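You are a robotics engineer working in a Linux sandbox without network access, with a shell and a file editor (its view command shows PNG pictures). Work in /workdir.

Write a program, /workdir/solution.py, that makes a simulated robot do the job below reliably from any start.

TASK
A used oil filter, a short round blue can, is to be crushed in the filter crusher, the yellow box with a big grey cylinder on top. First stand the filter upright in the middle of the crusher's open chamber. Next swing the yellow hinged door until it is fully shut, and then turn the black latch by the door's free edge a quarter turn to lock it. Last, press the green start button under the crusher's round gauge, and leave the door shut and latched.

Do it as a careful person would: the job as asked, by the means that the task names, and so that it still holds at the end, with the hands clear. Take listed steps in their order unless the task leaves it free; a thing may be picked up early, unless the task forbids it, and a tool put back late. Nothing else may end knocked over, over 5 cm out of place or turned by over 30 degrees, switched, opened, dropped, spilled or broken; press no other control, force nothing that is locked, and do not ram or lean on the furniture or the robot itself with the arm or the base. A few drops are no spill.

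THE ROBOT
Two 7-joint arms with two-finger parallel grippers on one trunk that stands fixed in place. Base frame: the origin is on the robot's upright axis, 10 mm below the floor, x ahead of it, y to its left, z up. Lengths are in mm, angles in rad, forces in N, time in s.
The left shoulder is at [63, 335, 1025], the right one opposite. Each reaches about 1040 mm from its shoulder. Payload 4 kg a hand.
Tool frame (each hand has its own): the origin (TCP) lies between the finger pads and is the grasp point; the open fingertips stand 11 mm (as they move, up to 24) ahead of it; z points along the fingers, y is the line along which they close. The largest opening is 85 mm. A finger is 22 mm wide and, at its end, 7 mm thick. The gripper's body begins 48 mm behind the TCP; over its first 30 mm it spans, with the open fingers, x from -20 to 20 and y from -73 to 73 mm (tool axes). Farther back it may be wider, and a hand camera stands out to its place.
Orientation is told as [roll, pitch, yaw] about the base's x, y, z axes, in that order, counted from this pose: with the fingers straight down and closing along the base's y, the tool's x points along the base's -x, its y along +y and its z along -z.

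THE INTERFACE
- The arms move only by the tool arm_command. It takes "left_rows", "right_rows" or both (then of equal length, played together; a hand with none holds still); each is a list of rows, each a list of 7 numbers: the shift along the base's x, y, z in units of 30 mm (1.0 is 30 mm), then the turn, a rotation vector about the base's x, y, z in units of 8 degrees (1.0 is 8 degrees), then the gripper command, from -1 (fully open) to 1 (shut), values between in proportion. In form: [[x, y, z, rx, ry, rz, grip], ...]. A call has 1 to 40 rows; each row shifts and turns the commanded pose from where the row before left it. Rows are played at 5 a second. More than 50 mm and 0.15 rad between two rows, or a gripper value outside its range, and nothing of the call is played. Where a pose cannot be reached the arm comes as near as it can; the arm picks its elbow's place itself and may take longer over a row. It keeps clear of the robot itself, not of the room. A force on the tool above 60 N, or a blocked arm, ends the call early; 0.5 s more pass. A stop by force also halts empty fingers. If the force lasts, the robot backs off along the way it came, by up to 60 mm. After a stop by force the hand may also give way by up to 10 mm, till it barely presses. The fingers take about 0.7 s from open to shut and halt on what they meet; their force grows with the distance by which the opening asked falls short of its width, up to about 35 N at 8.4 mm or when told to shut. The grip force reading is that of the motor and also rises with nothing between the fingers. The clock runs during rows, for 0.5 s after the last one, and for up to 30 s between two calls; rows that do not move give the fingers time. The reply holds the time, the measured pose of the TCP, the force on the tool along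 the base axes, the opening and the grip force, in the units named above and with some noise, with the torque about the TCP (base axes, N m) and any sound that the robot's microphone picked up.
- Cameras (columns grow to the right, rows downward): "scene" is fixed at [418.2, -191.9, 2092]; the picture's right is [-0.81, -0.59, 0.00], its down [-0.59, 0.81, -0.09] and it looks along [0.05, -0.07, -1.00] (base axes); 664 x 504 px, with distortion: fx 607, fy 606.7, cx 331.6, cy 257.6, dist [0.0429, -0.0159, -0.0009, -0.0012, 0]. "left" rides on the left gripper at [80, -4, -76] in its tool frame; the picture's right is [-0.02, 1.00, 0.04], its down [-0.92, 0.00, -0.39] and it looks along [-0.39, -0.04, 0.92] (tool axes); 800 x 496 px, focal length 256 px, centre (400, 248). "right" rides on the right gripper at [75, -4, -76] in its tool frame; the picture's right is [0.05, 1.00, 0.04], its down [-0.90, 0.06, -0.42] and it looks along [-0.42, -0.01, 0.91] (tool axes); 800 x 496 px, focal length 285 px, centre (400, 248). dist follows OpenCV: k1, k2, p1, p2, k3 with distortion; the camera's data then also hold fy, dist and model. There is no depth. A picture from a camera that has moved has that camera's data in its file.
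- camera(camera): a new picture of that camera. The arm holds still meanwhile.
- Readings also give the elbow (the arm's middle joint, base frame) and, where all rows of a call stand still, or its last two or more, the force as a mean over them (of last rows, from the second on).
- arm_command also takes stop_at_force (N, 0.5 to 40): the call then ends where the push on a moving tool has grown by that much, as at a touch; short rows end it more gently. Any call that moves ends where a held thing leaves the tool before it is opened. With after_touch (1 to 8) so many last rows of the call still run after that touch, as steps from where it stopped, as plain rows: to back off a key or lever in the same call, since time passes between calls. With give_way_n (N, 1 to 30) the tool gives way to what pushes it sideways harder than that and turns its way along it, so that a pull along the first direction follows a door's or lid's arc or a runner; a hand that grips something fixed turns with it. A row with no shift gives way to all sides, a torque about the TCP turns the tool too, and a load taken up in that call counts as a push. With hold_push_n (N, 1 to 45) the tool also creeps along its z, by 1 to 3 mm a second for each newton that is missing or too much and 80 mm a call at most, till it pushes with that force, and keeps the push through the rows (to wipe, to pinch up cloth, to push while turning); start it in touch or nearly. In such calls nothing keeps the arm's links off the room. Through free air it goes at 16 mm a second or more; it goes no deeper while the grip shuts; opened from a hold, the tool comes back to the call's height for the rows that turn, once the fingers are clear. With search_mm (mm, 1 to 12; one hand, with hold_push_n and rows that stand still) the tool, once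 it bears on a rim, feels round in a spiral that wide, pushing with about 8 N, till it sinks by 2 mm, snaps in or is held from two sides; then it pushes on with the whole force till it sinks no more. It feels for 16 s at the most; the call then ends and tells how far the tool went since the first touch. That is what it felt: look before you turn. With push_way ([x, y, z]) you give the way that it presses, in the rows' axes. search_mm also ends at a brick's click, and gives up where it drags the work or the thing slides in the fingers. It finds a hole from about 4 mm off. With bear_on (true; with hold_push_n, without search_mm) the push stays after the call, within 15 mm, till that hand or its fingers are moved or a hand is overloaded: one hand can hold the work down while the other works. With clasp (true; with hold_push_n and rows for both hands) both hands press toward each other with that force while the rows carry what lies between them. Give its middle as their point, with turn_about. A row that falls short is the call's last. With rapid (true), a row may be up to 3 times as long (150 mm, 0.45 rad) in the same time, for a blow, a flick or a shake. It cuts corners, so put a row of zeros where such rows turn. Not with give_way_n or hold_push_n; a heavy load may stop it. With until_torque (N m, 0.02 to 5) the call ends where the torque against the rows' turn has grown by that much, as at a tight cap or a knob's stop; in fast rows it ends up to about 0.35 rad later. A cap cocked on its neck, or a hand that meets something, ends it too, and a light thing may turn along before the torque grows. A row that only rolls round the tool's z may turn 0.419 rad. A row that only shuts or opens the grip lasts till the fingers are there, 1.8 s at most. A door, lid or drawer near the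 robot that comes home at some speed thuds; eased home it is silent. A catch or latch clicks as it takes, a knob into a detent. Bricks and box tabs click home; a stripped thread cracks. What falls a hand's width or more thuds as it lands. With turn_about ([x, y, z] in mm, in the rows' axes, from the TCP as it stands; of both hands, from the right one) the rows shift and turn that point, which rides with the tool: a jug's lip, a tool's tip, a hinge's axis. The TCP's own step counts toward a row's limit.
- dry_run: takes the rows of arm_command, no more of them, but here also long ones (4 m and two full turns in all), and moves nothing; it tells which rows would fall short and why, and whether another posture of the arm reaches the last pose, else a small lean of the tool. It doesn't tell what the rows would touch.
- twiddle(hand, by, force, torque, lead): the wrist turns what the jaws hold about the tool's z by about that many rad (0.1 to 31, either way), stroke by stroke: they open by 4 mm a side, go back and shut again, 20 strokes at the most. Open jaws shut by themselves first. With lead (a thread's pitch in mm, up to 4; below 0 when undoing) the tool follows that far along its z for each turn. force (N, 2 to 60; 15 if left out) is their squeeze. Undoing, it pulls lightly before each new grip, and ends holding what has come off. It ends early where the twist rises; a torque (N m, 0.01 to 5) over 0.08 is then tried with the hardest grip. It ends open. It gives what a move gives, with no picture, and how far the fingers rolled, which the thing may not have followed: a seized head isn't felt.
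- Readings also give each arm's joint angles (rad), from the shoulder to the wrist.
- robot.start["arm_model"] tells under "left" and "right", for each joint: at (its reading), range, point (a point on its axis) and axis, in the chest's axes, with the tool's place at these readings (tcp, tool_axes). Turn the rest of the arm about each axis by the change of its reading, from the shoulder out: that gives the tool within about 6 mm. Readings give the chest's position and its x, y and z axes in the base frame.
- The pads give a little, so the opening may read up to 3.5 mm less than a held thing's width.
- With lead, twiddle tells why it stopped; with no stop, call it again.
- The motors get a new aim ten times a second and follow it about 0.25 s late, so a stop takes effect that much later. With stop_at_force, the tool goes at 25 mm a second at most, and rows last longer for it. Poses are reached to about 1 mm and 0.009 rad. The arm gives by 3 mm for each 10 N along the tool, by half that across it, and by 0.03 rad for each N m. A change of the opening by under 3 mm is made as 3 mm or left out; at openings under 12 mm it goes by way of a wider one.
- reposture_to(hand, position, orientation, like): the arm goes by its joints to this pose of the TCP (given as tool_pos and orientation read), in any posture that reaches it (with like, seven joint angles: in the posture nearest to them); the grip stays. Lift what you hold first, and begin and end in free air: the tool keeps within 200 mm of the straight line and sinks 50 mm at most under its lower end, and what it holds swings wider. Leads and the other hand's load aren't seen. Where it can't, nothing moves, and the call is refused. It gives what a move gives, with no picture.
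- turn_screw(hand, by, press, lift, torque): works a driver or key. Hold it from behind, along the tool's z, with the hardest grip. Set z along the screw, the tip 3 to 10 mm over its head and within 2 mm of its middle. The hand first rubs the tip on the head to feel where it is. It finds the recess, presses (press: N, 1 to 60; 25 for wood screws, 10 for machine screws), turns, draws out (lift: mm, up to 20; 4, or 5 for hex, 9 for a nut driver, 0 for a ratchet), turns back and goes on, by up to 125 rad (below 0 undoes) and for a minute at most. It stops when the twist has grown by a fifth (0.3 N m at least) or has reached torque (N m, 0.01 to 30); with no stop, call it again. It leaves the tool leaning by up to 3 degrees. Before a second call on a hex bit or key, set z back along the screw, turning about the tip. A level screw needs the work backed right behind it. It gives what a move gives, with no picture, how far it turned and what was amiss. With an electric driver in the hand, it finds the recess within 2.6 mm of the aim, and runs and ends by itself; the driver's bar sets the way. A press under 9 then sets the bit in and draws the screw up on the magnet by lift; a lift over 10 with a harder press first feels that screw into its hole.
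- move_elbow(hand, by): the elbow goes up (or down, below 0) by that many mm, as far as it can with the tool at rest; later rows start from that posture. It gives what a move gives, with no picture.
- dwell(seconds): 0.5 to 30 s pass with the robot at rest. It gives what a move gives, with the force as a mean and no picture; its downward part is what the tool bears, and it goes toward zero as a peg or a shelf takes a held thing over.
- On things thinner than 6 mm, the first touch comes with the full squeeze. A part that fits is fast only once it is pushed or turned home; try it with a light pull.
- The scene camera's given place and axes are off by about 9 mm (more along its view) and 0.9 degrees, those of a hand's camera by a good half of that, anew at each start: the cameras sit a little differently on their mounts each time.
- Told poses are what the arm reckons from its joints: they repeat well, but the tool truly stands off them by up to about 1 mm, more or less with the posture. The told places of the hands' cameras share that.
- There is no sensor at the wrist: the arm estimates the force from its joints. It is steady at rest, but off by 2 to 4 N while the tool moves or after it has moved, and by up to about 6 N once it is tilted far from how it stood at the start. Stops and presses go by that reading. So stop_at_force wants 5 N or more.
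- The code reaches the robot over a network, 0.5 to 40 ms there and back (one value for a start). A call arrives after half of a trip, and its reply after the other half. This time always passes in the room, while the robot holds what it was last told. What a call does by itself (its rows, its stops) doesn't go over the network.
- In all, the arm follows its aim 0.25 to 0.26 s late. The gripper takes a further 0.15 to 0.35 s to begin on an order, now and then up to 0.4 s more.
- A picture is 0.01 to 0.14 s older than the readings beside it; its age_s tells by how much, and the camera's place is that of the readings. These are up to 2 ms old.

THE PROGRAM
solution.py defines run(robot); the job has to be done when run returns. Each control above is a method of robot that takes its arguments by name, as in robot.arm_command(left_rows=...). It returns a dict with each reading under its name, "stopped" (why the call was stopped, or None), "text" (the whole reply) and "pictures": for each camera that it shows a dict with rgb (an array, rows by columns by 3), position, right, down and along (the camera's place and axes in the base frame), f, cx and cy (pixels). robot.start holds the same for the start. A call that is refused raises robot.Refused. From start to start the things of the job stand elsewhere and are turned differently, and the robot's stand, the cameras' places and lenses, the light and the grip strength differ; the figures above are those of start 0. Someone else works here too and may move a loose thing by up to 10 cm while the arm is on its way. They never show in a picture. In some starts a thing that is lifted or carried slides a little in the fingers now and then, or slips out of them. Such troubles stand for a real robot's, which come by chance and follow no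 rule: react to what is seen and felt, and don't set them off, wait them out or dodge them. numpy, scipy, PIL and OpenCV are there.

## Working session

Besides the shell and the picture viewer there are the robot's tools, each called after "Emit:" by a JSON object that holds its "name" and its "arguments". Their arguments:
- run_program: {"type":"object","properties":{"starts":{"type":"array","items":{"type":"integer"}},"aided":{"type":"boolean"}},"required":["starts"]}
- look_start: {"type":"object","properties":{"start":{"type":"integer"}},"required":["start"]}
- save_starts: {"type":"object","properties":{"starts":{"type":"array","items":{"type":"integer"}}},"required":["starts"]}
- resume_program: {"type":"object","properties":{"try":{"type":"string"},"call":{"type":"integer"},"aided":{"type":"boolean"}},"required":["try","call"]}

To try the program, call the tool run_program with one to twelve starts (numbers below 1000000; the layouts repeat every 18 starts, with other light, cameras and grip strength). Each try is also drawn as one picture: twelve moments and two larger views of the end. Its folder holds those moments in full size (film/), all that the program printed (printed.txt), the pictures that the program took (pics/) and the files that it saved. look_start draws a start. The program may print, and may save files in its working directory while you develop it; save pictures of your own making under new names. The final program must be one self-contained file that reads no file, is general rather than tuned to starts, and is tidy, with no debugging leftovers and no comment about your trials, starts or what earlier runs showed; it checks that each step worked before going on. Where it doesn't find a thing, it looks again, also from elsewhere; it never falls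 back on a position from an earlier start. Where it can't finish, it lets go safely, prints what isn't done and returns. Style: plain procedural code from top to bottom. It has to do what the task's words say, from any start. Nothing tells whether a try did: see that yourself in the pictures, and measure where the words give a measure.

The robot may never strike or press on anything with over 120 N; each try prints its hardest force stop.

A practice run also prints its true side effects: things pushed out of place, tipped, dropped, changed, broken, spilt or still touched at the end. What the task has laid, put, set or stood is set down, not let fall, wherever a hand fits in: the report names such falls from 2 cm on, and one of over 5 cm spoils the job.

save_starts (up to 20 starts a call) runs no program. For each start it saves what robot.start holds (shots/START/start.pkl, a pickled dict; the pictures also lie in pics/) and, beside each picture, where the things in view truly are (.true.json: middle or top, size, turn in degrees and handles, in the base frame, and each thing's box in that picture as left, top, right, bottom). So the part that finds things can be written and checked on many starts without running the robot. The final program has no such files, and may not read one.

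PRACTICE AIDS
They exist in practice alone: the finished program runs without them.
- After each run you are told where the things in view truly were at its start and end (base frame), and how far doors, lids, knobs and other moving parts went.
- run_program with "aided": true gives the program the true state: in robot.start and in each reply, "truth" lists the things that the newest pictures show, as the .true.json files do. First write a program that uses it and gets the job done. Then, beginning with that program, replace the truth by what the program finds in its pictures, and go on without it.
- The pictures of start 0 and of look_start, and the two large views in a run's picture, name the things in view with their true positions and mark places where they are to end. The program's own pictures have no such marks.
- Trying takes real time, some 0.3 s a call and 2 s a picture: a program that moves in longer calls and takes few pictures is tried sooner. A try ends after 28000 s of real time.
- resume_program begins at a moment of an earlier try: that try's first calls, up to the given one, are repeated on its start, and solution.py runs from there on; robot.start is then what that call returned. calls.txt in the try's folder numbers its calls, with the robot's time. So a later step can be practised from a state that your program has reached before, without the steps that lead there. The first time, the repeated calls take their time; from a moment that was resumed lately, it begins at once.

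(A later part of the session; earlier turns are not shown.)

```bash
cd /workdir && sed -n 1,560p solution.py
```

```text
"""Crush a used oil filter: stand it in the chamber, shut the door, turn the latch, press the start button.

One arm does the job while the other is parked. The crusher is found by fitting its shape to the
hand camera's pictures, and every move is rehearsed on a model of the arm before it is made.

Places are given in the crusher's frame unless they are called base: the origin is the middle of
the chamber's floor, x points into the chamber, y to the hinge side, z up. Lengths are in mm.
A pose is [x, y, z, heading, tilt, roll]: the fingers point along the heading, dipped by the
tilt, and at roll 0 the camera is on top.
"""
import contextlib
import itertools
import warnings

import cv2
import numpy as np
from scipy.optimize import least_squares
from scipy.spatial.transform import Rotation

DEG = np.pi / 180
OPEN, SHUT = 85.0, 0.0
FINGERS_DOWN = np.diag([-1.0, 1.0, -1.0])

# The crusher's shape. A box is (low corner, high corner), a post is (x, y, radius, foot, top).
BENCH = -30.0
HINGE = np.array([-141.0, 110.0, 0.0])
LATCH = np.array([-163.0, -127.0, 186.0])
BUTTON = np.array([-132.5, -154.5, 40.0])
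GAUGE = np.array([-141.7, -154.4, 119.6])
CRUSHER_BOXES = np.array([
    [(-120, -110, -30), (120, 110, 0)],         # chamber floor
    [(-120, 95, 0), (120, 110, 195)],           # hinge-side wall
    [(-120, -110, 0), (120, -95, 195)],         # latch-side wall
    [(-120, -110, 195), (120, 110, 210)],       # roof
    [(-120, -197, -30), (120, -110, 170)],      # control box
    [(-147, -187, 88), (-120, -122, 152)],      # gauge
    [(-149, -142, 172), (-110, -112, 218)],     # latch mount
    [(100, -2000, -30), (900, 2000, 2000)],     # back wall and all behind it
    [(-450, 320, -30), (900, 2000, 200)],       # other things on the bench, hinge side
    [(-480, -2000, -30), (900, -520, 200)],     # other things on the bench, latch side
], float)
CONTROL_BOXES = {"latch": np.array([[(-174, -147, 166), (-149, -107, 206)]], float),
                 "button": np.array([[(-133, -170, 25), (-120, -139, 55)]], float)}
CRUSHER_POSTS = [(0, 0, 57, 130, 145), (0, 0, 22, 145, 195), (0, 0, 104, 210, 900)]     # ram, rod, cylinder
DOOR_BOXES = np.array([[(0, -220, -19), (18, 0, 203)], [(-45, -199, 37), (0, -186, 147)]], float)   # leaf, handle

# The outline of the filter's blue can as (radius, height above its foot).
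FILTER_RINGS = [(36.6, 2.0), (36.6, 50.0), (35.2, 79.5), (26.5, 89.0)]
FILTER_RADIUS, FILTER_HEIGHT = 37.5, 90.0


# ---------------------------------------------------------------- geometry

def turn_z(angle):
    return Rotation.from_rotvec(np.multiply.outer(angle, [0.0, 0.0, 1.0])).as_matrix()


def corners(low, high):
    return np.array(list(itertools.product(*zip(low, high))), float)


def to_base(frame, points):
    return frame[:3] + points @ turn_z(frame[3]).T


def from_base(frame, points):
    return (points - frame[:3]) @ turn_z(frame[3])


def tool_axes(poses):
    """The tool's x, y and z axes as columns, for one pose or an array of them."""
    poses = np.asarray(poses, float)
    turns = Rotation.from_euler("ZYX", poses[..., 3:].reshape(-1, 3)).as_matrix()
    return turns.reshape(poses.shape[:-1] + (3, 3))[..., ::-1] * [1, -1, 1]


def euler(matrix, order):
    with warnings.catch_warnings():
        warnings.simplefilter("ignore")     # at gimbal lock any of the equivalent triples will do
        return Rotation.from_matrix(matrix).as_euler(order)


def pose_from(point, axes):
    return np.r_[point, euler(axes[:, ::-1] * [1, -1, 1], "ZYX")]


def pose_with(spot, poses):
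    """The poses that bring a spot of the tool frame to where the given ones have the TCP."""
    poses = np.array(poses, float)
    poses[..., :3] -= tool_axes(poses) @ spot
    return poses


def shifted(pose, back=0.0, up=0.0, tilt=0.0):
    return pose + np.r_[-back * tool_axes(pose)[:, 2] + [0, 0, up], 0, tilt, 0]


def fill_in(poses, step=15.0, turn=0.06):
    """The way through the poses, in steps no longer than given."""
    way = [np.asarray(poses[0], float)]
    for pose in poses[1:]:
        change = pose - way[-1]
        count = int(np.ceil(max(np.linalg.norm(change[:3]) / step, np.abs(change[3:]).sum() / turn, 1e-6)))
        way.extend(np.linspace(way[-1], pose, count + 1)[1:])
    return np.array(way)


def fingertip(opening):
    """How far the fingertips stand ahead of the TCP."""
    return 24.0 - 13.0 * (opening / OPEN) ** 2


def hand_balls(job, opening):
    """Balls (x, y, z, radius) in the tool frame that fill the hand and wrist; the fingertips come first."""
    tip, half = fingertip(opening), opening / 2
    balls = [(x, side * (half + out), tip - back, out) for back, out in ((4, 4), (14, 7), (24, 7), (34, 7))
             for side in (1, -1) for x in (out - 11, 11 - out)]
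    for side in (1, -1):
        for y, z in np.linspace((20 + 1.08 * half, tip - 50), (52 + 0.32 * half, -60 - 0.5 * half), 4):
            balls += [(9, side * y, z, 10), (-9, side * y, z, 10)]
        balls += [(0, side * 18, -68, 20), (0, side * 36, -88, 20)]
        balls += [(-52, side * 15, z, 6) for z in (-88, -118)] + [(66, side * y, -150, 15) for y in (12, 35)]
    balls += [(0, 0, z, 39) for z in range(-125, -280, -30)] + [(0, 0, -310, 62)]
    place, axes = job["mount"]
    balls += [(*(place + axes @ corner), 4) for corner in corners((-10, -10, -27), (10, 10, -8))]
    return np.array(balls + [(55, 0, -114, 10)], float)


def place_balls(balls, points, axes):
    return points[..., None, :] + balls[:, :3] @ np.swapaxes(axes, -1, -2)


def box_gap(points, boxes):
    beyond = np.maximum(boxes[:, 0] - points[..., None, :], points[..., None, :] - boxes[:, 1])
    return (np.linalg.norm(np.maximum(beyond, 0), axis=-1) + np.minimum(beyond.max(-1), 0)).min(-1)


def post_gap(points, posts):
    x, y, radius, foot, top = np.array(posts, float).T
    aside = np.hypot(points[..., :1] - x, points[..., 1:2] - y) - radius
    above = np.maximum(foot - points[..., 2:], points[..., 2:] - top)
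    return (np.hypot(np.maximum(aside, 0), np.maximum(above, 0)) + np.minimum(np.maximum(aside, above), 0)).min(-1)


def rod_gap(points, start, end):
    along = end - start
    share = np.clip(((points - start) * along).sum(-1) / (along * along).sum(-1), 0, 1)
    return np.linalg.norm(points - start - share[..., None] * along, axis=-1)


def room_gap(job, points, skip=None, door=None):
    """Distance of the points from the bench and the crusher, less a control to skip; door overrides its angle."""
    if not job["found"]:
        base = to_base(job["frame"], points)
        return np.minimum(base[..., 2] - job["free_above"], 650 - np.hypot(base[..., 0], 0.6 * base[..., 1]))
    gaps = [points[..., 2] - BENCH, box_gap(points, CRUSHER_BOXES), post_gap(points, CRUSHER_POSTS)]
    gaps += [box_gap(points, boxes) for name, boxes in CONTROL_BOXES.items() if name != skip]
    gaps.append(box_gap((points - HINGE) @ turn_z(-(job["door"] if door is None else door)), DOOR_BOXES))
    return np.min(gaps, axis=0)


def ball_gaps(job, balls, poses, skip=None, door=None):
    return room_gap(job, place_balls(balls, poses[..., :3], tool_axes(poses)), skip, door) - balls[:, 3]


# ---------------------------------------------------------------- the arm's model

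def joints_now(job, hand=None):
    return np.array(job["readings"][(hand or job["hand"]) + "_joint angles"], float)


def joint_range(job):
    return np.array(job["model"][job["hand"]]["range"]).T


def arm_at(job, joints, hand=None):
    """For rows of joint angles: the TCP, the tool's axes, and a point and the axis of every joint."""
    model = job["model"][hand or job["hand"]]
    joints = np.atleast_2d(joints)
    chest = turn_z(-job["frame"][3]) @ np.array(job["readings"]["chest axes"]).T
    turn = np.tile(chest, (len(joints), 1, 1))
    shift = np.tile(from_base(job["frame"], np.array(job["readings"]["chest position"])), (len(joints), 1))
    points, axes = [], []
    for angle, point, axis in zip((joints - model["at"]).T, np.array(model["point"]), np.array(model["axis"])):
        points.append(shift + turn @ point)
        axes.append(turn @ axis)
        turn = turn @ Rotation.from_rotvec(np.outer(angle, axis / np.linalg.norm(axis))).as_matrix()
        shift = points[-1] - turn @ point
    return shift + turn @ model["tcp"], turn @ np.array(model["tool_axes"]).T, np.stack(points, 1), np.stack(axes, 1)


def wrist_reach(job, poses):
    """Distance from the shoulder to the wrist, which the elbow has to span."""
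    shoulder = arm_at(job, joints_now(job))[2][0, 1]
    return np.linalg.norm(poses[..., :3] - 310 * tool_axes(poses)[..., 2] - shoulder, axis=-1)


def solve_arm(job, joints, pose, rounds):
    """Take every row of joint angles to the pose with the least joint motion, as the arm itself does."""
    wanted = tool_axes(pose)
    for _ in range(rounds):
        tcp, tool, points, axes = arm_at(job, joints)
        error = np.c_[pose[:3] - tcp, 300 * Rotation.from_matrix(wanted @ tool.transpose(0, 2, 1)).as_rotvec()]
        effect = np.concatenate([np.cross(axes, tcp[:, None] - points), 300 * axes], axis=2)
        step = (effect @ np.linalg.solve(effect.transpose(0, 2, 1) @ effect + 25 * np.eye(6), error[..., None]))[..., 0]
        joints = joints + step / np.maximum(1, 2 * np.abs(step).max(1))[:, None]
    return joints, np.linalg.norm(error, axis=1)


def body_gap(job, points):
    """Distance of the points from the robot's mast, its head and the other arm."""
    other = "left" if job["hand"] == "right" else "right"
    tcp, _, links, _ = arm_at(job, joints_now(job, other), other)
    foot, neck, crown = from_base(job["frame"], np.array([(-55, 0, 750), (-55, 0, 1520), (-40, 0, 1600)], float))
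    rods = [(foot, neck, 50), (neck, crown, 110), (links[0, 0], links[0, 1], 70), (links[0, 1], links[0, 3], 70),
            (links[0, 3], links[0, 5], 70), (links[0, 5], tcp[0], 90)]
    return np.min([rod_gap(points, start, end) - radius for start, end, radius in rods], axis=0)


def arm_gaps(job, joints, balls=None):
    """How clear the arm is of the room and the robot; given its balls, also how clear the hand is of the room."""
    tcp, tool, points, _ = arm_at(job, joints)
    foot, shoulder, elbow, wrist = (points[:, [index]] for index in (0, 1, 3, 5))
    share = np.linspace(0.2, 1, 6)[:, None]
    links = np.concatenate([elbow + 0.5 * (1 - share) * (shoulder - elbow), elbow + share * (wrist - elbow)], axis=1)
    hand = wrist + share * (tcp[:, None] - wrist)
    gaps = [room_gap(job, links) - 55, body_gap(job, links) - 55, body_gap(job, hand) - 75,
            rod_gap(hand, 3 * foot - 2 * shoulder, shoulder) - 130, rod_gap(hand, shoulder, elbow) - 130]
    if balls is not None:
        centres = place_balls(balls, tcp, tool)
        gaps += [room_gap(job, centres) - balls[:, 3], centres[..., 2] - balls[:, 3] - BENCH - FILTER_HEIGHT]
    return np.column_stack([gap.min(1) for gap in gaps])


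def rehearse(job, starts, way):
    """The strain of following the way from each of the start postures; infinite where it fails."""
    low, high = joint_range(job)
    joints, strain, effort = starts, np.zeros(len(starts)), np.zeros(len(starts))
    for pose in way:
        before = joints
        joints, miss = solve_arm(job, joints, pose, 3)
        spare = np.minimum(joints - low, high - joints)
        elbow_spare, spare = spare[:, 3], np.delete(spare, 3, axis=1).min(1)
        jump = np.abs(joints - before).max(1)
        gap = arm_gaps(job, joints).min(1)
        here = 8 * np.maximum(0.4 - spare, 0) + np.maximum(45 - gap, 0) / 15 + 8 * np.maximum(jump - 0.15, 0)
        here[(miss > 1.5) | (spare < 0.1) | (elbow_spare < 0.02) | (gap < 12) | (jump > 0.45)] = np.inf
        strain, effort = np.maximum(strain, here), effort + jump
    return strain + 0.05 * effort


def best_postures(job, way):
    """Postures from which the arm can follow the way, as (cost, joint angles), the best first."""
    low, high = joint_range(job)
    now = joints_now(job)
    joints, miss = solve_arm(job, np.vstack([now, job["dice"].uniform(low, high, (160, 7))]), way[0], 25)
    joints = (joints + np.pi) % (2 * np.pi) - np.pi
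    joints = joints[(miss < 0.5) & (joints > low).all(1) & (joints < high).all(1)]
    if len(joints) == 0:
        return []
    elbow_height = arm_at(job, joints)[2][:, 3, 2]
    costs = rehearse(job, joints, way) + 0.2 * np.linalg.norm(joints - now, axis=1)
    costs += np.maximum(380 - elbow_height, 0) / 150
    return [(costs[index], joints[index]) for index in np.argsort(costs)[:3] if np.isfinite(costs[index])]


def find_route(job, goal):
    """Postures through which the arm gets to the goal by its joints without touching anything, or None."""
    now = joints_now(job)
    low, high = joint_range(job)
    balls = hand_balls(job, job["opening"])
    ends = arm_at(job, [now, goal])[0]
    end_gaps = arm_gaps(job, [now, goal], balls)

    def safe(joints):
        from_ends = np.linalg.norm(arm_at(job, joints)[0][:, None] - ends, axis=2, keepdims=True)
        return (arm_gaps(job, joints, balls) >= np.minimum((end_gaps - 4 + 0.15 * from_ends).min(1), 30)).all(1)

    def linked(start, end):
        joints = np.linspace(start, end, int(np.abs(end - start).max() / 0.025) + 3)
        return safe(joints[::8]).all() and safe(joints).all()

    def extend(routes, stop):
        nearest = sorted(routes[1:], key=lambda route: np.linalg.norm(route[-1] - stop))[:1]
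        for route in routes[:1] + nearest:
            if linked(route[-1], stop):
                routes.append(route + [stop])
                return route
        return None

    if linked(now, goal):
        return [now, goal]
    spread = job["dice"].normal(size=(500, 7)) * job["dice"].uniform(0.05, 0.9, (500, 1))
    stops = np.clip(now + job["dice"].uniform(0, 1, (500, 1)) * (goal - now) + spread, low + 0.1, high - 0.1)
    stops = stops[safe(stops)]
    from_start, from_goal = [[now]], [[goal]]
    for stop in stops[np.argsort(np.linalg.norm(stops - now, axis=1) + np.linalg.norm(stops - goal, axis=1))]:
        first, second = extend(from_start, stop), extend(from_goal, stop)
        if first and second:
            route, shorter = first + [stop] + second[::-1], [0]
            while shorter[-1] < len(route) - 1:
                onward = range(len(route) - 1, shorter[-1] + 1, -1)
                short_cuts = (index for index in onward if linked(route[shorter[-1]], route[index]))
                shorter.append(next(short_cuts, shorter[-1] + 1))
            return [route[index] for index in shorter]
    return None


# ---------------------------------------------------------------- moving

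def keep(job, reply):
    job["readings"].update(reply)
    return reply


def tool_in_base(job):
    readings, hand = job["readings"], job["hand"]
    axes = Rotation.from_euler("xyz", readings[hand + "_orientation"]).as_matrix() @ FINGERS_DOWN
    return np.array(readings[hand + "_tool_pos"], float), axes


def pose_now(job):
    point, axes = tool_in_base(job)
    return pose_from(from_base(job["frame"], point), turn_z(-job["frame"][3]) @ axes)


def width_now(job):
    return job["readings"][job["hand"] + "_grip_width"]


def use_hand(job, hand):
    """Make this the working hand, and note how its camera is told to sit on it and how it tints its pictures."""
    start = job["robot"].start
    picture = start["pictures"][hand]
    point, axes = tool_in_base({"readings": start, "hand": hand})
    job["mount"] = (picture["position"] - point) @ axes, axes.T @ camera_axes(picture)
    job["gains"] = white_balance(view_of(picture, (point, axes)))
    job["hand"], job["opening"], job["camera_fix"] = hand, OPEN, np.zeros(6)
    job["aim"] = tool_in_base(job)


def play(job, rows, **options):
    """Play rows of six numbers with the present grip; False if the arm stopped or fell short."""
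    grip = 1 - 2 * job["opening"] / OPEN
    for first in range(0, len(rows), 40):
        options[job["hand"] + "_rows"] = [[*map(float, row), grip] for row in rows[first:first + 40]]
        reply = keep(job, job["robot"].arm_command(**options))
        if reply["stopped"] or "out of reach" in reply["text"]:
            job["aim"] = tool_in_base(job)
            return False
    return True


def follow(job, way, **options):
    """Take the tool through the poses, one to a row; False if it didn't get to the last."""
    rows = []
    for point, axes in zip(to_base(job["frame"], way[:, :3]), turn_z(job["frame"][3]) @ tool_axes(way)):
        turn = Rotation.from_matrix(axes @ job["aim"][1].T).as_rotvec()
        rows.append(np.r_[(point - job["aim"][0]) / 30, turn / (8 * DEG)])
        job["aim"] = point, axes
    return play(job, rows, **options)


def set_opening(job, opening):
    """Move the fingers and return the width at which they halt."""
    if opening != job["opening"]:
        job["opening"] = opening
        play(job, np.zeros((3, 6)))
    return width_now(job)


def travel(job, goal):
    """Take the arm to a posture, in hops short enough that it keeps to the checked route."""
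    route = find_route(job, goal)
    if route is None:
        return False
    for start, end in zip(route, route[1:]):
        for joints in np.linspace(start, end, int(np.abs(end - start).max() / 0.6) + 2)[1:]:
            tcp, tool, _, _ = arm_at(job, joints)
            point, axes = to_base(job["frame"], tcp[0]), turn_z(job["frame"][3]) @ tool[0]
            try:
                reply = keep(job, job["robot"].reposture_to(
                    hand=job["hand"], position=point.tolist(),
                    orientation=euler(axes @ FINGERS_DOWN, "xyz").tolist(), like=joints.tolist()))
            except job["robot"].Refused:
                return False
            job["aim"] = tool_in_base(job) if reply["stopped"] else (point, axes)
            if reply["stopped"]:
                return False
    return True


def go_to_best(job, options, compare=3):
    """Of options (dislike, way, tag), liked ones first, go to the start of one the arm can follow; gives its tag."""
    ranked = []
    for dislike, way, tag in itertools.islice(options, 25):
        postures = best_postures(job, way)
        ranked += [(dislike + cost, joints, tag) for cost, joints in postures]
        compare -= bool(postures)
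        if compare == 0 or (postures and postures[0][0] < 0.5):
            break
    for _, joints, tag in sorted(ranked, key=lambda entry: entry[0]):
        if travel(job, joints):
            return tag
    return None


def awkwardness(job, way, gaps, least):
    """How much a way cramps or stretches the arm and grazes things; infinite if it can't be taken."""
    reach, gap = wrist_reach(job, way), gaps.min()
    if reach.min() < 243 or reach.max() > 715 or gap < least:
        return np.inf
    return max(300 - reach.min(), reach.max() - 660, 0) / 50 + max(3 * least - gap, 0) / (2 * least)


def liked_first(options):
    return sorted((option for option in options if np.isfinite(option[0])), key=lambda option: option[0])


def relax(job, guess, loose, gaps_of, spot=(0, 0, 0)):
    """Bend the way of a spot of the tool, by its loose numbers, till it is clear of things and in easy reach."""
    def bent(values):
        change = np.zeros(guess.shape)
        change[loose] = values
        return change, pose_with(spot, guess + change * [1, 1, 0.3, 0.006, 0.003, 0])

    def troubles(values):
        change, way = bent(values)
        grazing = np.linalg.norm(np.maximum(14 - gaps_of(way), 0), axis=1)
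        cramping = np.maximum(np.abs(wrist_reach(job, way) - 480) - 200, 0)
        return np.c_[grazing, 0.3 * cramping, 0.2 * np.diff(change, axis=0, append=change[-1:]), 0.01 * change].ravel()

    ahead = np.nonzero(loose)[0] - np.repeat(np.arange(len(guess)), 14)[:, None]
    return bent(least_squares(troubles, np.zeros(loose.sum()), jac_sparsity=(ahead == 0) | (ahead == 1),
                              x_scale=50, ftol=1e-3, max_nfev=30).x)[1]


def park(job):
    """Swing the working arm, as it is, round its upright first joint out to its own side."""
    joints = joints_now(job)
    tcp, _, points, axes = (values[0] for values in arm_at(job, joints))
    x, y, _ = turn_z(job["frame"][3]) @ (tcp - points[0])
    joints[0] += axes[0, 2] * ((75 if job["hand"] == "left" else -75) * DEG - np.arctan2(y, x))
    if not travel(job, joints):
        raise RuntimeError("the idle arm could not be moved out of the way")


def face(job, target, heading, tilt, distance, above_axis=0.0):
    """Point the open hand at a target, as nearly from the given side and distance as the arm and the room allow."""
    balls = hand_balls(job, OPEN)
    options = []
    for aside, steeper, farther in itertools.product(range(-45, 46, 15), range(-10, 41, 10), (-50, 0, 60, 130)):
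        pointing = [*target, heading + aside * DEG, tilt + steeper * DEG, 0]
        way = pose_with((above_axis, 0, distance + farther), [pointing])
        dislike = abs(aside) / 40 + abs(steeper) / 25 + abs(farther) / 120
        if way[0, 2] > BENCH + FILTER_HEIGHT + 50:
            options.append((dislike + awkwardness(job, way, ball_gaps(job, balls, way) - 20, 10), way, True))
    if not go_to_best(job, liked_first(options)):
        return False
    set_opening(job, OPEN)
    return True


# ---------------------------------------------------------------- seeing

YELLOW, LIGHT, GREEN = (1.0, 0.0, -1.0), (0.33, 0.34, 0.33), (-1.0, 1.0, 0.0)


def straight_edge(start, end, inward, colour, count):
    """Marks on an edge: for each its place, a step along the edge, a step to the coloured side, and that colour."""
    points = np.linspace(start, end, count)
    along = (points[-1] - points[0]) / np.linalg.norm(points[-1] - points[0])
    return np.array([points, points + along, points + inward, np.tile(colour, (count, 1))])


def round_edge(centre, radius, degrees, colour):
    outward = np.c_[0 * degrees, np.cos(degrees * DEG), np.sin(degrees * DEG)]
    points, along = centre + radius * outward, np.cross([1, 0, 0], outward)
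    return np.array([points, points + along, points - outward, np.tile(colour, (len(points), 1))])


CRUSHER_MARKS = np.concatenate([
    straight_edge((-120, -100, -30), (-120, 80, -30), (0, 0, 1), YELLOW, 12),           # foot of the front
    straight_edge((-120, -109.1, -20), (-120, -109.1, 140), (0, 1, 0), YELLOW, 12),     # beside the control box
    straight_edge((-115, 109.1, 208.9), (-70, 109.1, 208.9), (0, -1, -1), YELLOW, 6),   # side of the roof
    straight_edge((-120, -85, 196), (-120, 85, 196), (0, 0, 1), LIGHT, 12),             # top of the opening
    straight_edge((-120, -94.5, 60), (-120, -94.5, 185), (0, -1, 0), LIGHT, 8),         # its sides
    straight_edge((-120, 94.5, 60), (-120, 94.5, 185), (0, 1, 0), LIGHT, 8),
    straight_edge((-120.6, -134, 57.9), (-120.6, -175, 57.9), (0, 0, 1), LIGHT, 6),     # label under the gauge
    round_edge(GAUGE, 27.4, np.arange(0, 360, 20), LIGHT),
    round_edge(BUTTON, 11.3, np.arange(180, 361, 20), GREEN),
], axis=1)

# The light grey flanks of the open finger pads, in the tool frame.
PAD_MARKS = np.concatenate([edge for side in (1, -1) for edge in (
    straight_edge((11, side * 44.2, -22), (11, side * 44.2, 6), (0, side, 0), LIGHT, 6),
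    straight_edge((11, side * 49.4, -22), (11, side * 49.4, -8), (0, -side, 0), LIGHT, 4),
    straight_edge((11, side * 45.3, -25.7), (11, side * 48.3, -25.7), (0, 0, 1), LIGHT, 4))], axis=1)


def camera_axes(picture):
    return np.column_stack([picture["right"], picture["down"], picture["along"]])


def view_of(picture, tool=None, gains=1.0):
    return {"image": cv2.GaussianBlur(np.float32(np.asarray(picture["rgb"]) * gains), (0, 0), 0.7), "tool": tool,
            "place": np.array(picture["position"], float), "axes": camera_axes(picture),
            "focal": picture["f"], "centre": np.array([picture["cx"], picture["cy"]])}


def look(job):
    """Let the arm settle and take a picture with the working hand."""
    keep(job, job["robot"].dwell(seconds=0.6))
    return view_of(job["robot"].camera(camera=job["hand"])["pictures"][job["hand"]], tool_in_base(job), job["gains"])


def true_camera(view, fix):
    """The camera's place and axes, corrected by a shift and a turn in its own axes."""
    return view["place"] + view["axes"] @ fix[:3], view["axes"] @ Rotation.from_rotvec(fix[3:]).as_matrix()


def project(view, fix, base_points):
    place, axes = true_camera(view, fix)
    seen = (base_points - place) @ axes
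    return view["centre"] + view["focal"] * seen[..., :2] / np.maximum(seen[..., 2:], 5)


def pixels_of(job, view, points):
    return project(view, job["camera_fix"], to_base(job["frame"], points))


def sight_line(view, fix, pixel):
    place, axes = true_camera(view, fix)
    way = axes @ np.r_[(pixel - view["centre"]) / view["focal"], 1]
    return place, way / np.linalg.norm(way)


def sample(image, pixels):
    """The image's values at an array of pixel places; zero outside of it."""
    flat = np.clip(pixels, -99, 9999).reshape(-1, pixels.shape[-2], 2).astype(np.float32)
    return cv2.remap(image, flat, None, cv2.INTER_LINEAR).reshape(pixels.shape[:-1] + image.shape[2:])


def unhidden(view, fix):
    """A mask that is 1 where neither the open fingers nor the picture's rim are in the way."""
    mask = np.zeros(view["image"].shape[:2], np.float32)
    mask[3:-3, 3:-3] = 1
    point, axes = view["tool"]
    link = np.vstack([corners((-20, 33, -24), (20, 62, -24)), corners((-20, 15, -72), (20, 82, -72))])
    for part in (corners((-13, 33, -34), (13, 58, 17)), link, corners((-20, 0, -70), (20, 40, -50))):
        for side in (1, -1):
            outline = project(view, fix, point + (part * [1, side, 1]) @ axes.T)
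            cv2.fillConvexPoly(mask, cv2.convexHull(outline.astype(np.int32)), 0)
    return mask


def blobs(mask, smallest):
    """The mask's patches as (centre, mask of the patch), the largest first."""
    _, labels, stats, centres = cv2.connectedComponentsWithStats(mask.astype(np.uint8))
    areas = stats[:, cv2.CC_STAT_AREA]
```

```bash
cd /workdir && sed -n 561,900p solution.py
```

```text
    return [(centres[index], labels == index) for index in np.argsort(-areas) if index and areas[index] >= smallest]


def mark_pixels(view, fix, base_marks):
    """Where marks fall in the picture, and their unit normals toward the coloured side."""
    pixels, ahead, inside = np.moveaxis(project(view, fix, base_marks), -3, 0)
    normals = (ahead - pixels)[..., ::-1] * [1, -1]
    normals *= np.sign(((inside - pixels) * normals).sum(-1, keepdims=True))
    return pixels, normals / (np.linalg.norm(normals, axis=-1, keepdims=True) + 1e-9)


def contrast(view, pixels, normals, colours, reach):
    """How plainly, up to 1, the picture shows each expected edge within a few pixels."""
    inside, outside = sample(view["image"], pixels + reach * normals), sample(view["image"], pixels - reach * normals)
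    return np.tanh(3 * ((inside - outside) * colours).sum(-1) / ((inside + outside).mean(-1) + 20))


def trace_edges(view, pixels, normals, colours, reach):
    """The steepest step in colour along each normal, and whether it is a clear one."""
    offsets = np.arange(-reach - 1, reach + 1.01, 0.125)
    values = (sample(view["image"], pixels[:, None] + offsets[:, None] * normals[:, None]) * colours[:, None]).sum(-1)
    steps = values[:, 12:] - values[:, :-12]
    best = steps.argmax(1)
    clear = (steps.max(1) > 4) & (best > 0) & (best < steps.shape[1] - 1)
    return pixels + offsets[best + 6, None] * normals, clear


def pad_marks(view):
    point, axes = view["tool"]
    return point + PAD_MARKS[:3] @ axes.T


def fix_from_pads(view):
    """Roughly how far the camera truly sits from its told place, judged by where it sees the finger pads."""
    shifts = np.array(list(itertools.product(np.arange(-12, 12.1), np.arange(-12, 12.1), np.arange(-21, 21.1, 1.5))))
    pixels, normals = mark_pixels(view, np.zeros(6), pad_marks(view) - (shifts @ view["axes"].T)[:, None, None])
    return np.r_[shifts[contrast(view, pixels, normals, PAD_MARKS[3], 3).mean(1).argmax()], 0, 0, 0]


def white_balance(view):
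    """The gains for red, green and blue that take the colour cast off the grey flanks of the open finger pads."""
    point, axes = view["tool"]
    flanks = np.array([(11, side * 46.8, z) for side in (1, -1) for z in range(-22, -7, 2)])
    grey = np.median(sample(view["image"], project(view, fix_from_pads(view), point + flanks @ axes.T)), axis=0) + 1
    return np.clip(grey.mean() / grey, 0.7, 1.4)


def fit_crusher(views, frame, fix, reaches):
    """Refine the crusher's frame and the camera's correction together; also gives the share of marks that fit."""
    def misses(values, traces):
        marks = to_base(values[:4], CRUSHER_MARKS[0])
        return np.concatenate([
            ((project(view, values[4:], np.vstack([marks, pad_marks(view)[0]])) - seen) * normals).sum(1)[clear]
            for view, (seen, normals, clear) in zip(views, traces)])

    values = np.r_[frame, fix]
    units = np.array([1, 1, 1, 0.003, 1, 1, 1, 0.002, 0.002, 0.002])
    colours = np.vstack([CRUSHER_MARKS[3], PAD_MARKS[3]])
    on_crusher = np.arange(len(colours)) < CRUSHER_MARKS.shape[1]
    for reach in reaches:
        traces = []
        for view in views:
            marks = np.concatenate([to_base(values[:4], CRUSHER_MARKS[:3]), pad_marks(view)], axis=1)
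            pixels, normals = mark_pixels(view, values[4:], marks)
            seen, clear = trace_edges(view, pixels, normals, colours, reach)
            traces.append((seen, normals, clear & ((sample(unhidden(view, values[4:]), pixels) == 1) | ~on_crusher)))
        values = least_squares(lambda trial: np.r_[misses(trial, traces), np.tile(0.05 * (trial / units)[4:], 25)],
                               values, x_scale=units, loss="cauchy", f_scale=max(0.4, reach / 6), max_nfev=15).x
    counted = np.concatenate([on_crusher[clear] for _, _, clear in traces])
    fitting = (np.abs(misses(values, traces))[counted] < 1).sum()
    return values[:4], values[4:], fitting / (len(views) * on_crusher.sum())


def spot_crusher(view):
    """Try each green spot as the start button; the crusher's frame and the camera's correction, or None."""
    red, green, blue = np.moveaxis(view["image"], -1, 0)
    fix = fix_from_pads(view)
    found = []
    for centre, _ in blobs((green > 1.35 * red + 6) & (green > 1.12 * blue + 3), 12)[:8]:
        place, way = sight_line(view, fix, centre)
        distances, sides = (grid.ravel() for grid in np.meshgrid(np.geomspace(250, 1000, 110), np.arange(-60, 61, 3)))
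        yaws = np.arctan2(way[1], way[0]) + sides * DEG
        turns = turn_z(yaws)
        origins = place + distances[:, None] * way - turns @ (BUTTON + [3, 0, 0])
        marks = origins[:, None, None] + CRUSHER_MARKS[:3] @ turns.transpose(0, 2, 1)[:, None]
        scores = contrast(view, *mark_pixels(view, fix, marks), CRUSHER_MARKS[3], 2.5).mean(1)
        best = scores.argmax()
        if scores[best] > 0.25:
            found.append(fit_crusher([view], np.r_[origins[best], yaws[best]], fix, (4, 3, 2)) + (scores[best],))
    found = [entry for entry in found if entry[2] > 0.5]
    return max(found, key=lambda entry: entry[2] + entry[3])[:2] if found else None


def crusher_bearings(job):
    """Directions from the robot in which to look: yellow things in the scene picture first, then a sweep."""
    view = view_of(job["robot"].start["pictures"]["scene"])
    red, green, blue = np.moveaxis(view["image"], -1, 0)
    yellow = (red > 50) & (blue < 0.38 * red) & (green > 0.48 * red) & (green < 1.05 * red)
    guesses = []
    for centre, _ in blobs(cv2.dilate(yellow.astype(np.uint8), np.ones((13, 13), np.uint8)), 3000):
        place, way = sight_line(view, np.zeros(6), centre)
        point = place + way * (job["free_above"] - 120 - place[2]) / min(way[2], -0.1)
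        off_centre = np.linalg.norm(np.cross(point - place, view["axes"][:, 2]))
        guesses.append((np.hypot(*point[:2]) + off_centre, np.arctan2(point[1], point[0])))
    return [bearing for _, bearing in sorted(guesses)[:2]] + [degrees * DEG for degrees in (-10, -45, -75, 25, 65)]


def outline_score(job, view, free, solid, colour):
    """How plainly the picture shows the outline of a convex solid that is given by its corners."""
    hull = cv2.convexHull(pixels_of(job, view, solid).astype(np.float32))[:, 0]
    sides = np.roll(hull, -1, axis=0) - hull
    lengths = np.linalg.norm(sides, axis=1)
    pixels = hull[:, None] + np.linspace(0.05, 0.95, 16)[:, None] * sides[:, None]
    normals = (sides[:, ::-1] * [-1, 1] / lengths[:, None])[:, None]
    shown = sum(contrast(view, pixels, normals, colour, reach) for reach in (0.8, 2.5)) / 2 * sample(free, pixels)
    return shown.mean(1) @ lengths / lengths.sum()


def door_angle(job, views):
    """How far the door stands open, and how plainly its outline shows there."""
    angles = np.arange(-2, 116, 0.25) * DEG
    leaves = HINGE + corners(*DOOR_BOXES[0]) @ turn_z(angles)
    scores = np.zeros(len(angles))
    for view in views:
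        free = unhidden(view, job["camera_fix"])
        scores += [outline_score(job, view, free, leaf, YELLOW) / len(views) for leaf in leaves]
    return angles[scores.argmax()], scores.max()


def needle_turn(job, view):
    """How far the gauge's red needle stands from its zero."""
    turns = np.arange(0, 240, 3) * DEG
    ways = np.c_[0 * turns, np.sin(135 * DEG - turns), np.cos(135 * DEG - turns)]
    colours = sample(view["image"], pixels_of(job, view, GAUGE + ways[:, None] * np.linspace(8, 20, 9)[:, None]))
    return turns[((colours[..., 0] - colours[..., 1]) / (colours.sum(-1) + 60)).mean(1).argmax()]


def filter_points(state, count=32):
    """Points round a filter whose state is [x, y, z of its middle, heading, lean toward the heading]."""
    around = np.linspace(0, 2 * np.pi, count, endpoint=False)
    points = np.vstack([np.c_[radius * np.cos(around), radius * np.sin(around), np.full(count, height)]
                        for radius, height in FILTER_RINGS]) - [0, 0, FILTER_HEIGHT / 2]
    return state[:3] + Rotation.from_euler("ZY", state[3:]).apply(points)


def blueness(view):
    red, green, blue = np.moveaxis(view["image"], -1, 0)
    return (blue - (red + green) / 2) / (red + green + blue + 20)


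def blue_patches(job, view):
    """Blue patches, grown to where the hue changes, as (centre, mask, the outline where the hand doesn't cut it)."""
    image, free = view["image"], unhidden(view, job["camera_fix"])
    hues = 128 + 600 * (image - image.mean(-1, keepdims=True)) / (image.sum(-1, keepdims=True) + 40)
    enlarged = cv2.resize(hues, None, fx=2, fy=2, interpolation=cv2.INTER_CUBIC).clip(0, 255).astype(np.uint8)
    blue = (blueness(view) > 0.09) & (image[..., 2] > 1.35 * image[..., 0]) & (free > 0)
    square = np.ones((5, 5), np.uint8)
    patches = []
    for centre, core in blobs(cv2.morphologyEx(blue.astype(np.uint8), cv2.MORPH_OPEN, square), 150)[:5]:
        outside = cv2.distanceTransform((~core).astype(np.uint8), cv2.DIST_L2, 3) > 4 + np.sqrt(core.sum()) / 4
        seeds = np.kron(cv2.erode(core.astype(np.uint8), square) + 2 * outside, np.ones((2, 2))).astype(np.int32)
        mask = np.pad(cv2.watershed(enlarged, seeds)[1:-1, 1:-1] != 2, 1)
        outlines, _ = cv2.findContours(mask.astype(np.uint8), cv2.RETR_EXTERNAL, cv2.CHAIN_APPROX_NONE)
        outline = (max(outlines, key=cv2.contourArea)[::2, 0] - 0.5) / 2
        outline = outline[sample(free, outline) == 1]
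        if len(outline) > 25:
            patches.append((centre, mask[::2, ::2] & (free > 0), outline))
    return patches


def fit_filter(job, view, patch, state, free_values):
    """Fit the filter's outline to a patch by the listed values of its state; gives (match up to 1, state)."""
    _, mask, outline = patch
    around = np.linspace(0, 2 * np.pi, 120, endpoint=False)
    ways = np.array([np.cos(around), np.sin(around)])
    state = np.array(state, float)
    slack = 1 + np.sqrt(mask.sum()) / 55

    def misses(values):
        state[free_values] = values
        return (outline @ ways - (pixels_of(job, view, filter_points(state)) @ ways).max(0)).max(1)

    units = np.array([1, 1, 1, 0.03, 0.03])[free_values]
    for width in (4 * slack, 0.5 * slack):
        fit = least_squares(misses, state[free_values], x_scale=units, loss="cauchy", f_scale=width, max_nfev=25)
        miss = misses(fit.x)
    free, pixels = unhidden(view, job["camera_fix"]), pixels_of(job, view, filter_points(state))
    drawn = cv2.fillConvexPoly(np.zeros_like(free), cv2.convexHull(np.round(pixels).astype(np.int32)), 1) * free > 0
    overlap = (drawn & mask).sum() / (drawn | mask).sum()
    return (np.abs(miss) < slack).mean() * overlap * (0.4 + 0.6 * sample(free, pixels).mean()), state


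def in_chamber(place):
    return abs(place[0]) < 120 and abs(place[1]) < 110


def on_bench(place):
    return -480 < place[0] < 120 and abs(place[1]) < 350 and not in_chamber(place)


def resting(x, y, level, heading=0.0, lean=0.0):
    """The state of a filter that rests on a surface at the given level."""
    return np.array([x, y, level + FILTER_HEIGHT / 2 * np.cos(lean) + FILTER_RADIUS * np.sin(lean), heading, lean])


def best_fit(fits, least):
    match, state = max(fits, key=lambda fit: fit[0], default=(0, None))
    return state if match > least else None


def see_filter(job, views, least):
    """The state of the filter where it stands, leans or lies on the bench or in the chamber, or None."""
    fits = []
    for view in views:
        for patch, level in itertools.product(blue_patches(job, view), (BENCH, 0.0)):
            place, way = sight_line(view, job["camera_fix"], patch[0])
            rise = job["frame"][2] + level + FILTER_HEIGHT / 2 - place[2]
            x, y, _ = from_base(job["frame"], place + way * rise / min(way[2], -0.05))
            tried = [fit_filter(job, view, patch, resting(x, y, level), [0, 1])]
            if tried[0][0] < 0.75 and (on_bench((x, y)) or in_chamber((x, y))):
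                lying = [fit_filter(job, view, patch, resting(x, y, level, heading * DEG, 90 * DEG), [0, 1, 3])
                         for heading in range(0, 360, 60)]
                on_sill = [fit_filter(job, view, patch, resting(x, y, level, heading * DEG, lean * DEG), [0, 1])
                           for heading, lean in itertools.product((0, 155, 180, 205), (27, 39)) if -210 < x < -120]
                tried += [(match - 0.15, state) for match, state in lying + on_sill if match > 0.72]
            fits += [fit for fit in tried if (on_bench if level == BENCH else in_chamber)(fit[1])]
    return best_fit(fits, least)


# ---------------------------------------------------------------- finding the crusher

FRONT = np.array([-130.0, -50.0, 90.0])


def find_crusher(job):
    """Find the crusher, then measure it, its door and the camera's mount from several sides."""
    for bearing in crusher_bearings(job):
        job["frame"] = np.array([870 * np.cos(bearing), 870 * np.sin(bearing), job["free_above"] - 240, bearing])
        hand, other = ("left", "right") if bearing > 20 * DEG else ("right", "left")
        if hand != job["hand"]:
            use_hand(job, other)
            park(job)
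            use_hand(job, hand)
        if not face(job, FRONT, 0, 35 * DEG, 380, above_axis=-30):
            continue
        views = [look(job)]
        spotted = spot_crusher(views[0])
        if spotted:
            break
    else:
        raise RuntimeError("the crusher is nowhere to be seen")
    job["frame"], job["camera_fix"] = spotted
    job["found"] = True
    for heading, tilt, distance in ((15, 35, 260), (-10, 15, 170), (30, 10, 150)):
        job["door"], _ = door_angle(job, views)
        if face(job, FRONT, heading * DEG, tilt * DEG, distance):
            views.append(look(job))
        job["frame"], job["camera_fix"], fitting = fit_crusher(views, job["frame"], job["camera_fix"], (6, 3, 2))
    job["door"], plainness = door_angle(job, views)
    if len(views) < 2 or fitting < 0.45 or plainness < 0.1:
        raise RuntimeError("the crusher and its door could not be measured")
    job["views"] = views


# ---------------------------------------------------------------- loading the filter

ABOVE_MIDDLE = 7.0      # how far above its middle the filter is held
SIDE_TILT = 10 * DEG    # a steeper hand doesn't fit under the ram
GATE = -176.0           # x at which a carried filter is still clear of the chamber's sill
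CHAMBER_PLACE = resting(-1, 0, 0)
CLEAR_SPOTS = [(-330, -90), (-240, -40), (-250, -170)]


def find_filter(job, last_place):
    """Look where the filter last was, then all over the bench and into the chamber, till it shows plainly."""
    chamber_sight = (-60, -10, 80), 0, 15
    sights = [((-300, -100, 60), 0, 40), ((-330, 200, 60), -30, 40), chamber_sight,
              ((-260, -250, 60), 0, 45), ((-330, 20, 60), 30, 60), ((-230, 240, 60), 0, 55)]
    if last_place is not None:
        sights.insert(0, chamber_sight if in_chamber(last_place) else ((*last_place[:2], 60), 0, 35))
    views = []
    for place, heading, tilt in sights:
        if face(job, place, heading * DEG, tilt * DEG, 170):
            views.append(look(job))
            if see_filter(job, views[-1:], 0.45) is not None:
                break
    state = see_filter(job, views, 0.3)
    if state is None:
        raise RuntimeError("the filter is nowhere to be seen")
    return state


def grasp_of(state, heading, tilt):
    """The pose that holds the filter on its axis, or as deep as the palm allows."""
    grasp = np.r_[state[:3] + Rotation.from_euler("ZY", state[3:]).apply([0, 0, ABOVE_MIDDLE]), heading, tilt, 0]
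    depth = ((grasp[:3] - filter_points(state)) @ tool_axes(grasp)[:, 2]).max()
    return shifted(grasp, back=max(depth - 45, 0))


def ways_off(job, grasp):
    """The open hand's ways from around the filter to a place with a good view of it, as (dislike, way), liked first."""
    balls = hand_balls(job, OPEN)
    ways = []
    if in_chamber(grasp):
        straight = fill_in([grasp, shifted(grasp, back=58, up=-5)])
        for heading in (0, 45 * DEG):
            outside = [[-195, 0, 70, heading, SIDE_TILT, 0], [-220, -15, 115, heading, 15 * DEG, 0]]
            guess = fill_in([straight[-1], *outside], 25, 0.15)
            loose = np.outer(np.arange(len(guess)) > 0, [0, 1, 1, 1, 1, 0]) > 0
            ways.append(fill_in([*straight[:-1], *relax(job, guess, loose, lambda way: ball_gaps(job, balls, way))]))
    else:
        above = shifted(grasp, back=55, up=85, tilt=12 * DEG * np.cos(grasp[4]))
        ways.append(fill_in([grasp, shifted(grasp, back=42), above]))
    options = [(awkwardness(job, way, ball_gaps(job, balls, way), 2), way) for way in ways]
    return sorted(options, key=lambda option: option[0])


def carrying_way(job, state, grasp, goal):
    """The way that carries the filter low, and round the door, to just above the goal pose, as (dislike, way)."""
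    cargo = (filter_points(state, 12) - grasp[:3]) @ tool_axes(grasp)
    balls = np.vstack([hand_balls(job, 2 * FILTER_RADIUS), np.c_[cargo, np.zeros(len(cargo))]])
    lift = [0, 0, 10 if goal[4] == grasp[4] else 34]
    stations, low = [grasp[:3] + lift], min(grasp[2], goal[2]) + lift[2]
    if (turn_z(job["door"]) @ (grasp[:3] - HINGE))[0] < 9:
        stations += [HINGE + turn_z(-job["door"]) @ [x, -278, low] for x in (-70, 50)]
    if in_chamber(goal) != in_chamber(grasp):
        stations += [[GATE - 15, 0, low], [GATE, 0, low - BENCH]][::1 if in_chamber(goal) else -1]
    places = fill_in([np.r_[station, 0, 0, 0] for station in stations + [goal[:3] + lift]], 25)[:, :3]
    share = np.minimum(np.linspace(0, 1.2, len(places)), 1)[:, None]
    way = np.c_[places, grasp[3:] + share * (goal - grasp)[3:]]
    loose = np.zeros(way.shape, bool)
    loose[1:-1, [0, 1, 3]] = True
    loose[-1, 3] = not in_chamber(goal)
    loose[places[:, 2] > low + 20, 0] = False

    def gaps_of(poses):     # reckoned a little higher, since it is meant to pass low over the bench and the floor
        return ball_gaps(job, balls, poses + [0, 0, 2, 0, 0, 0])

    way = fill_in(relax(job, way, loose, gaps_of) if loose.sum() > 1 else way)
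    close_from_the_start = np.maximum(6 - gaps_of(way[0]), 0)
```

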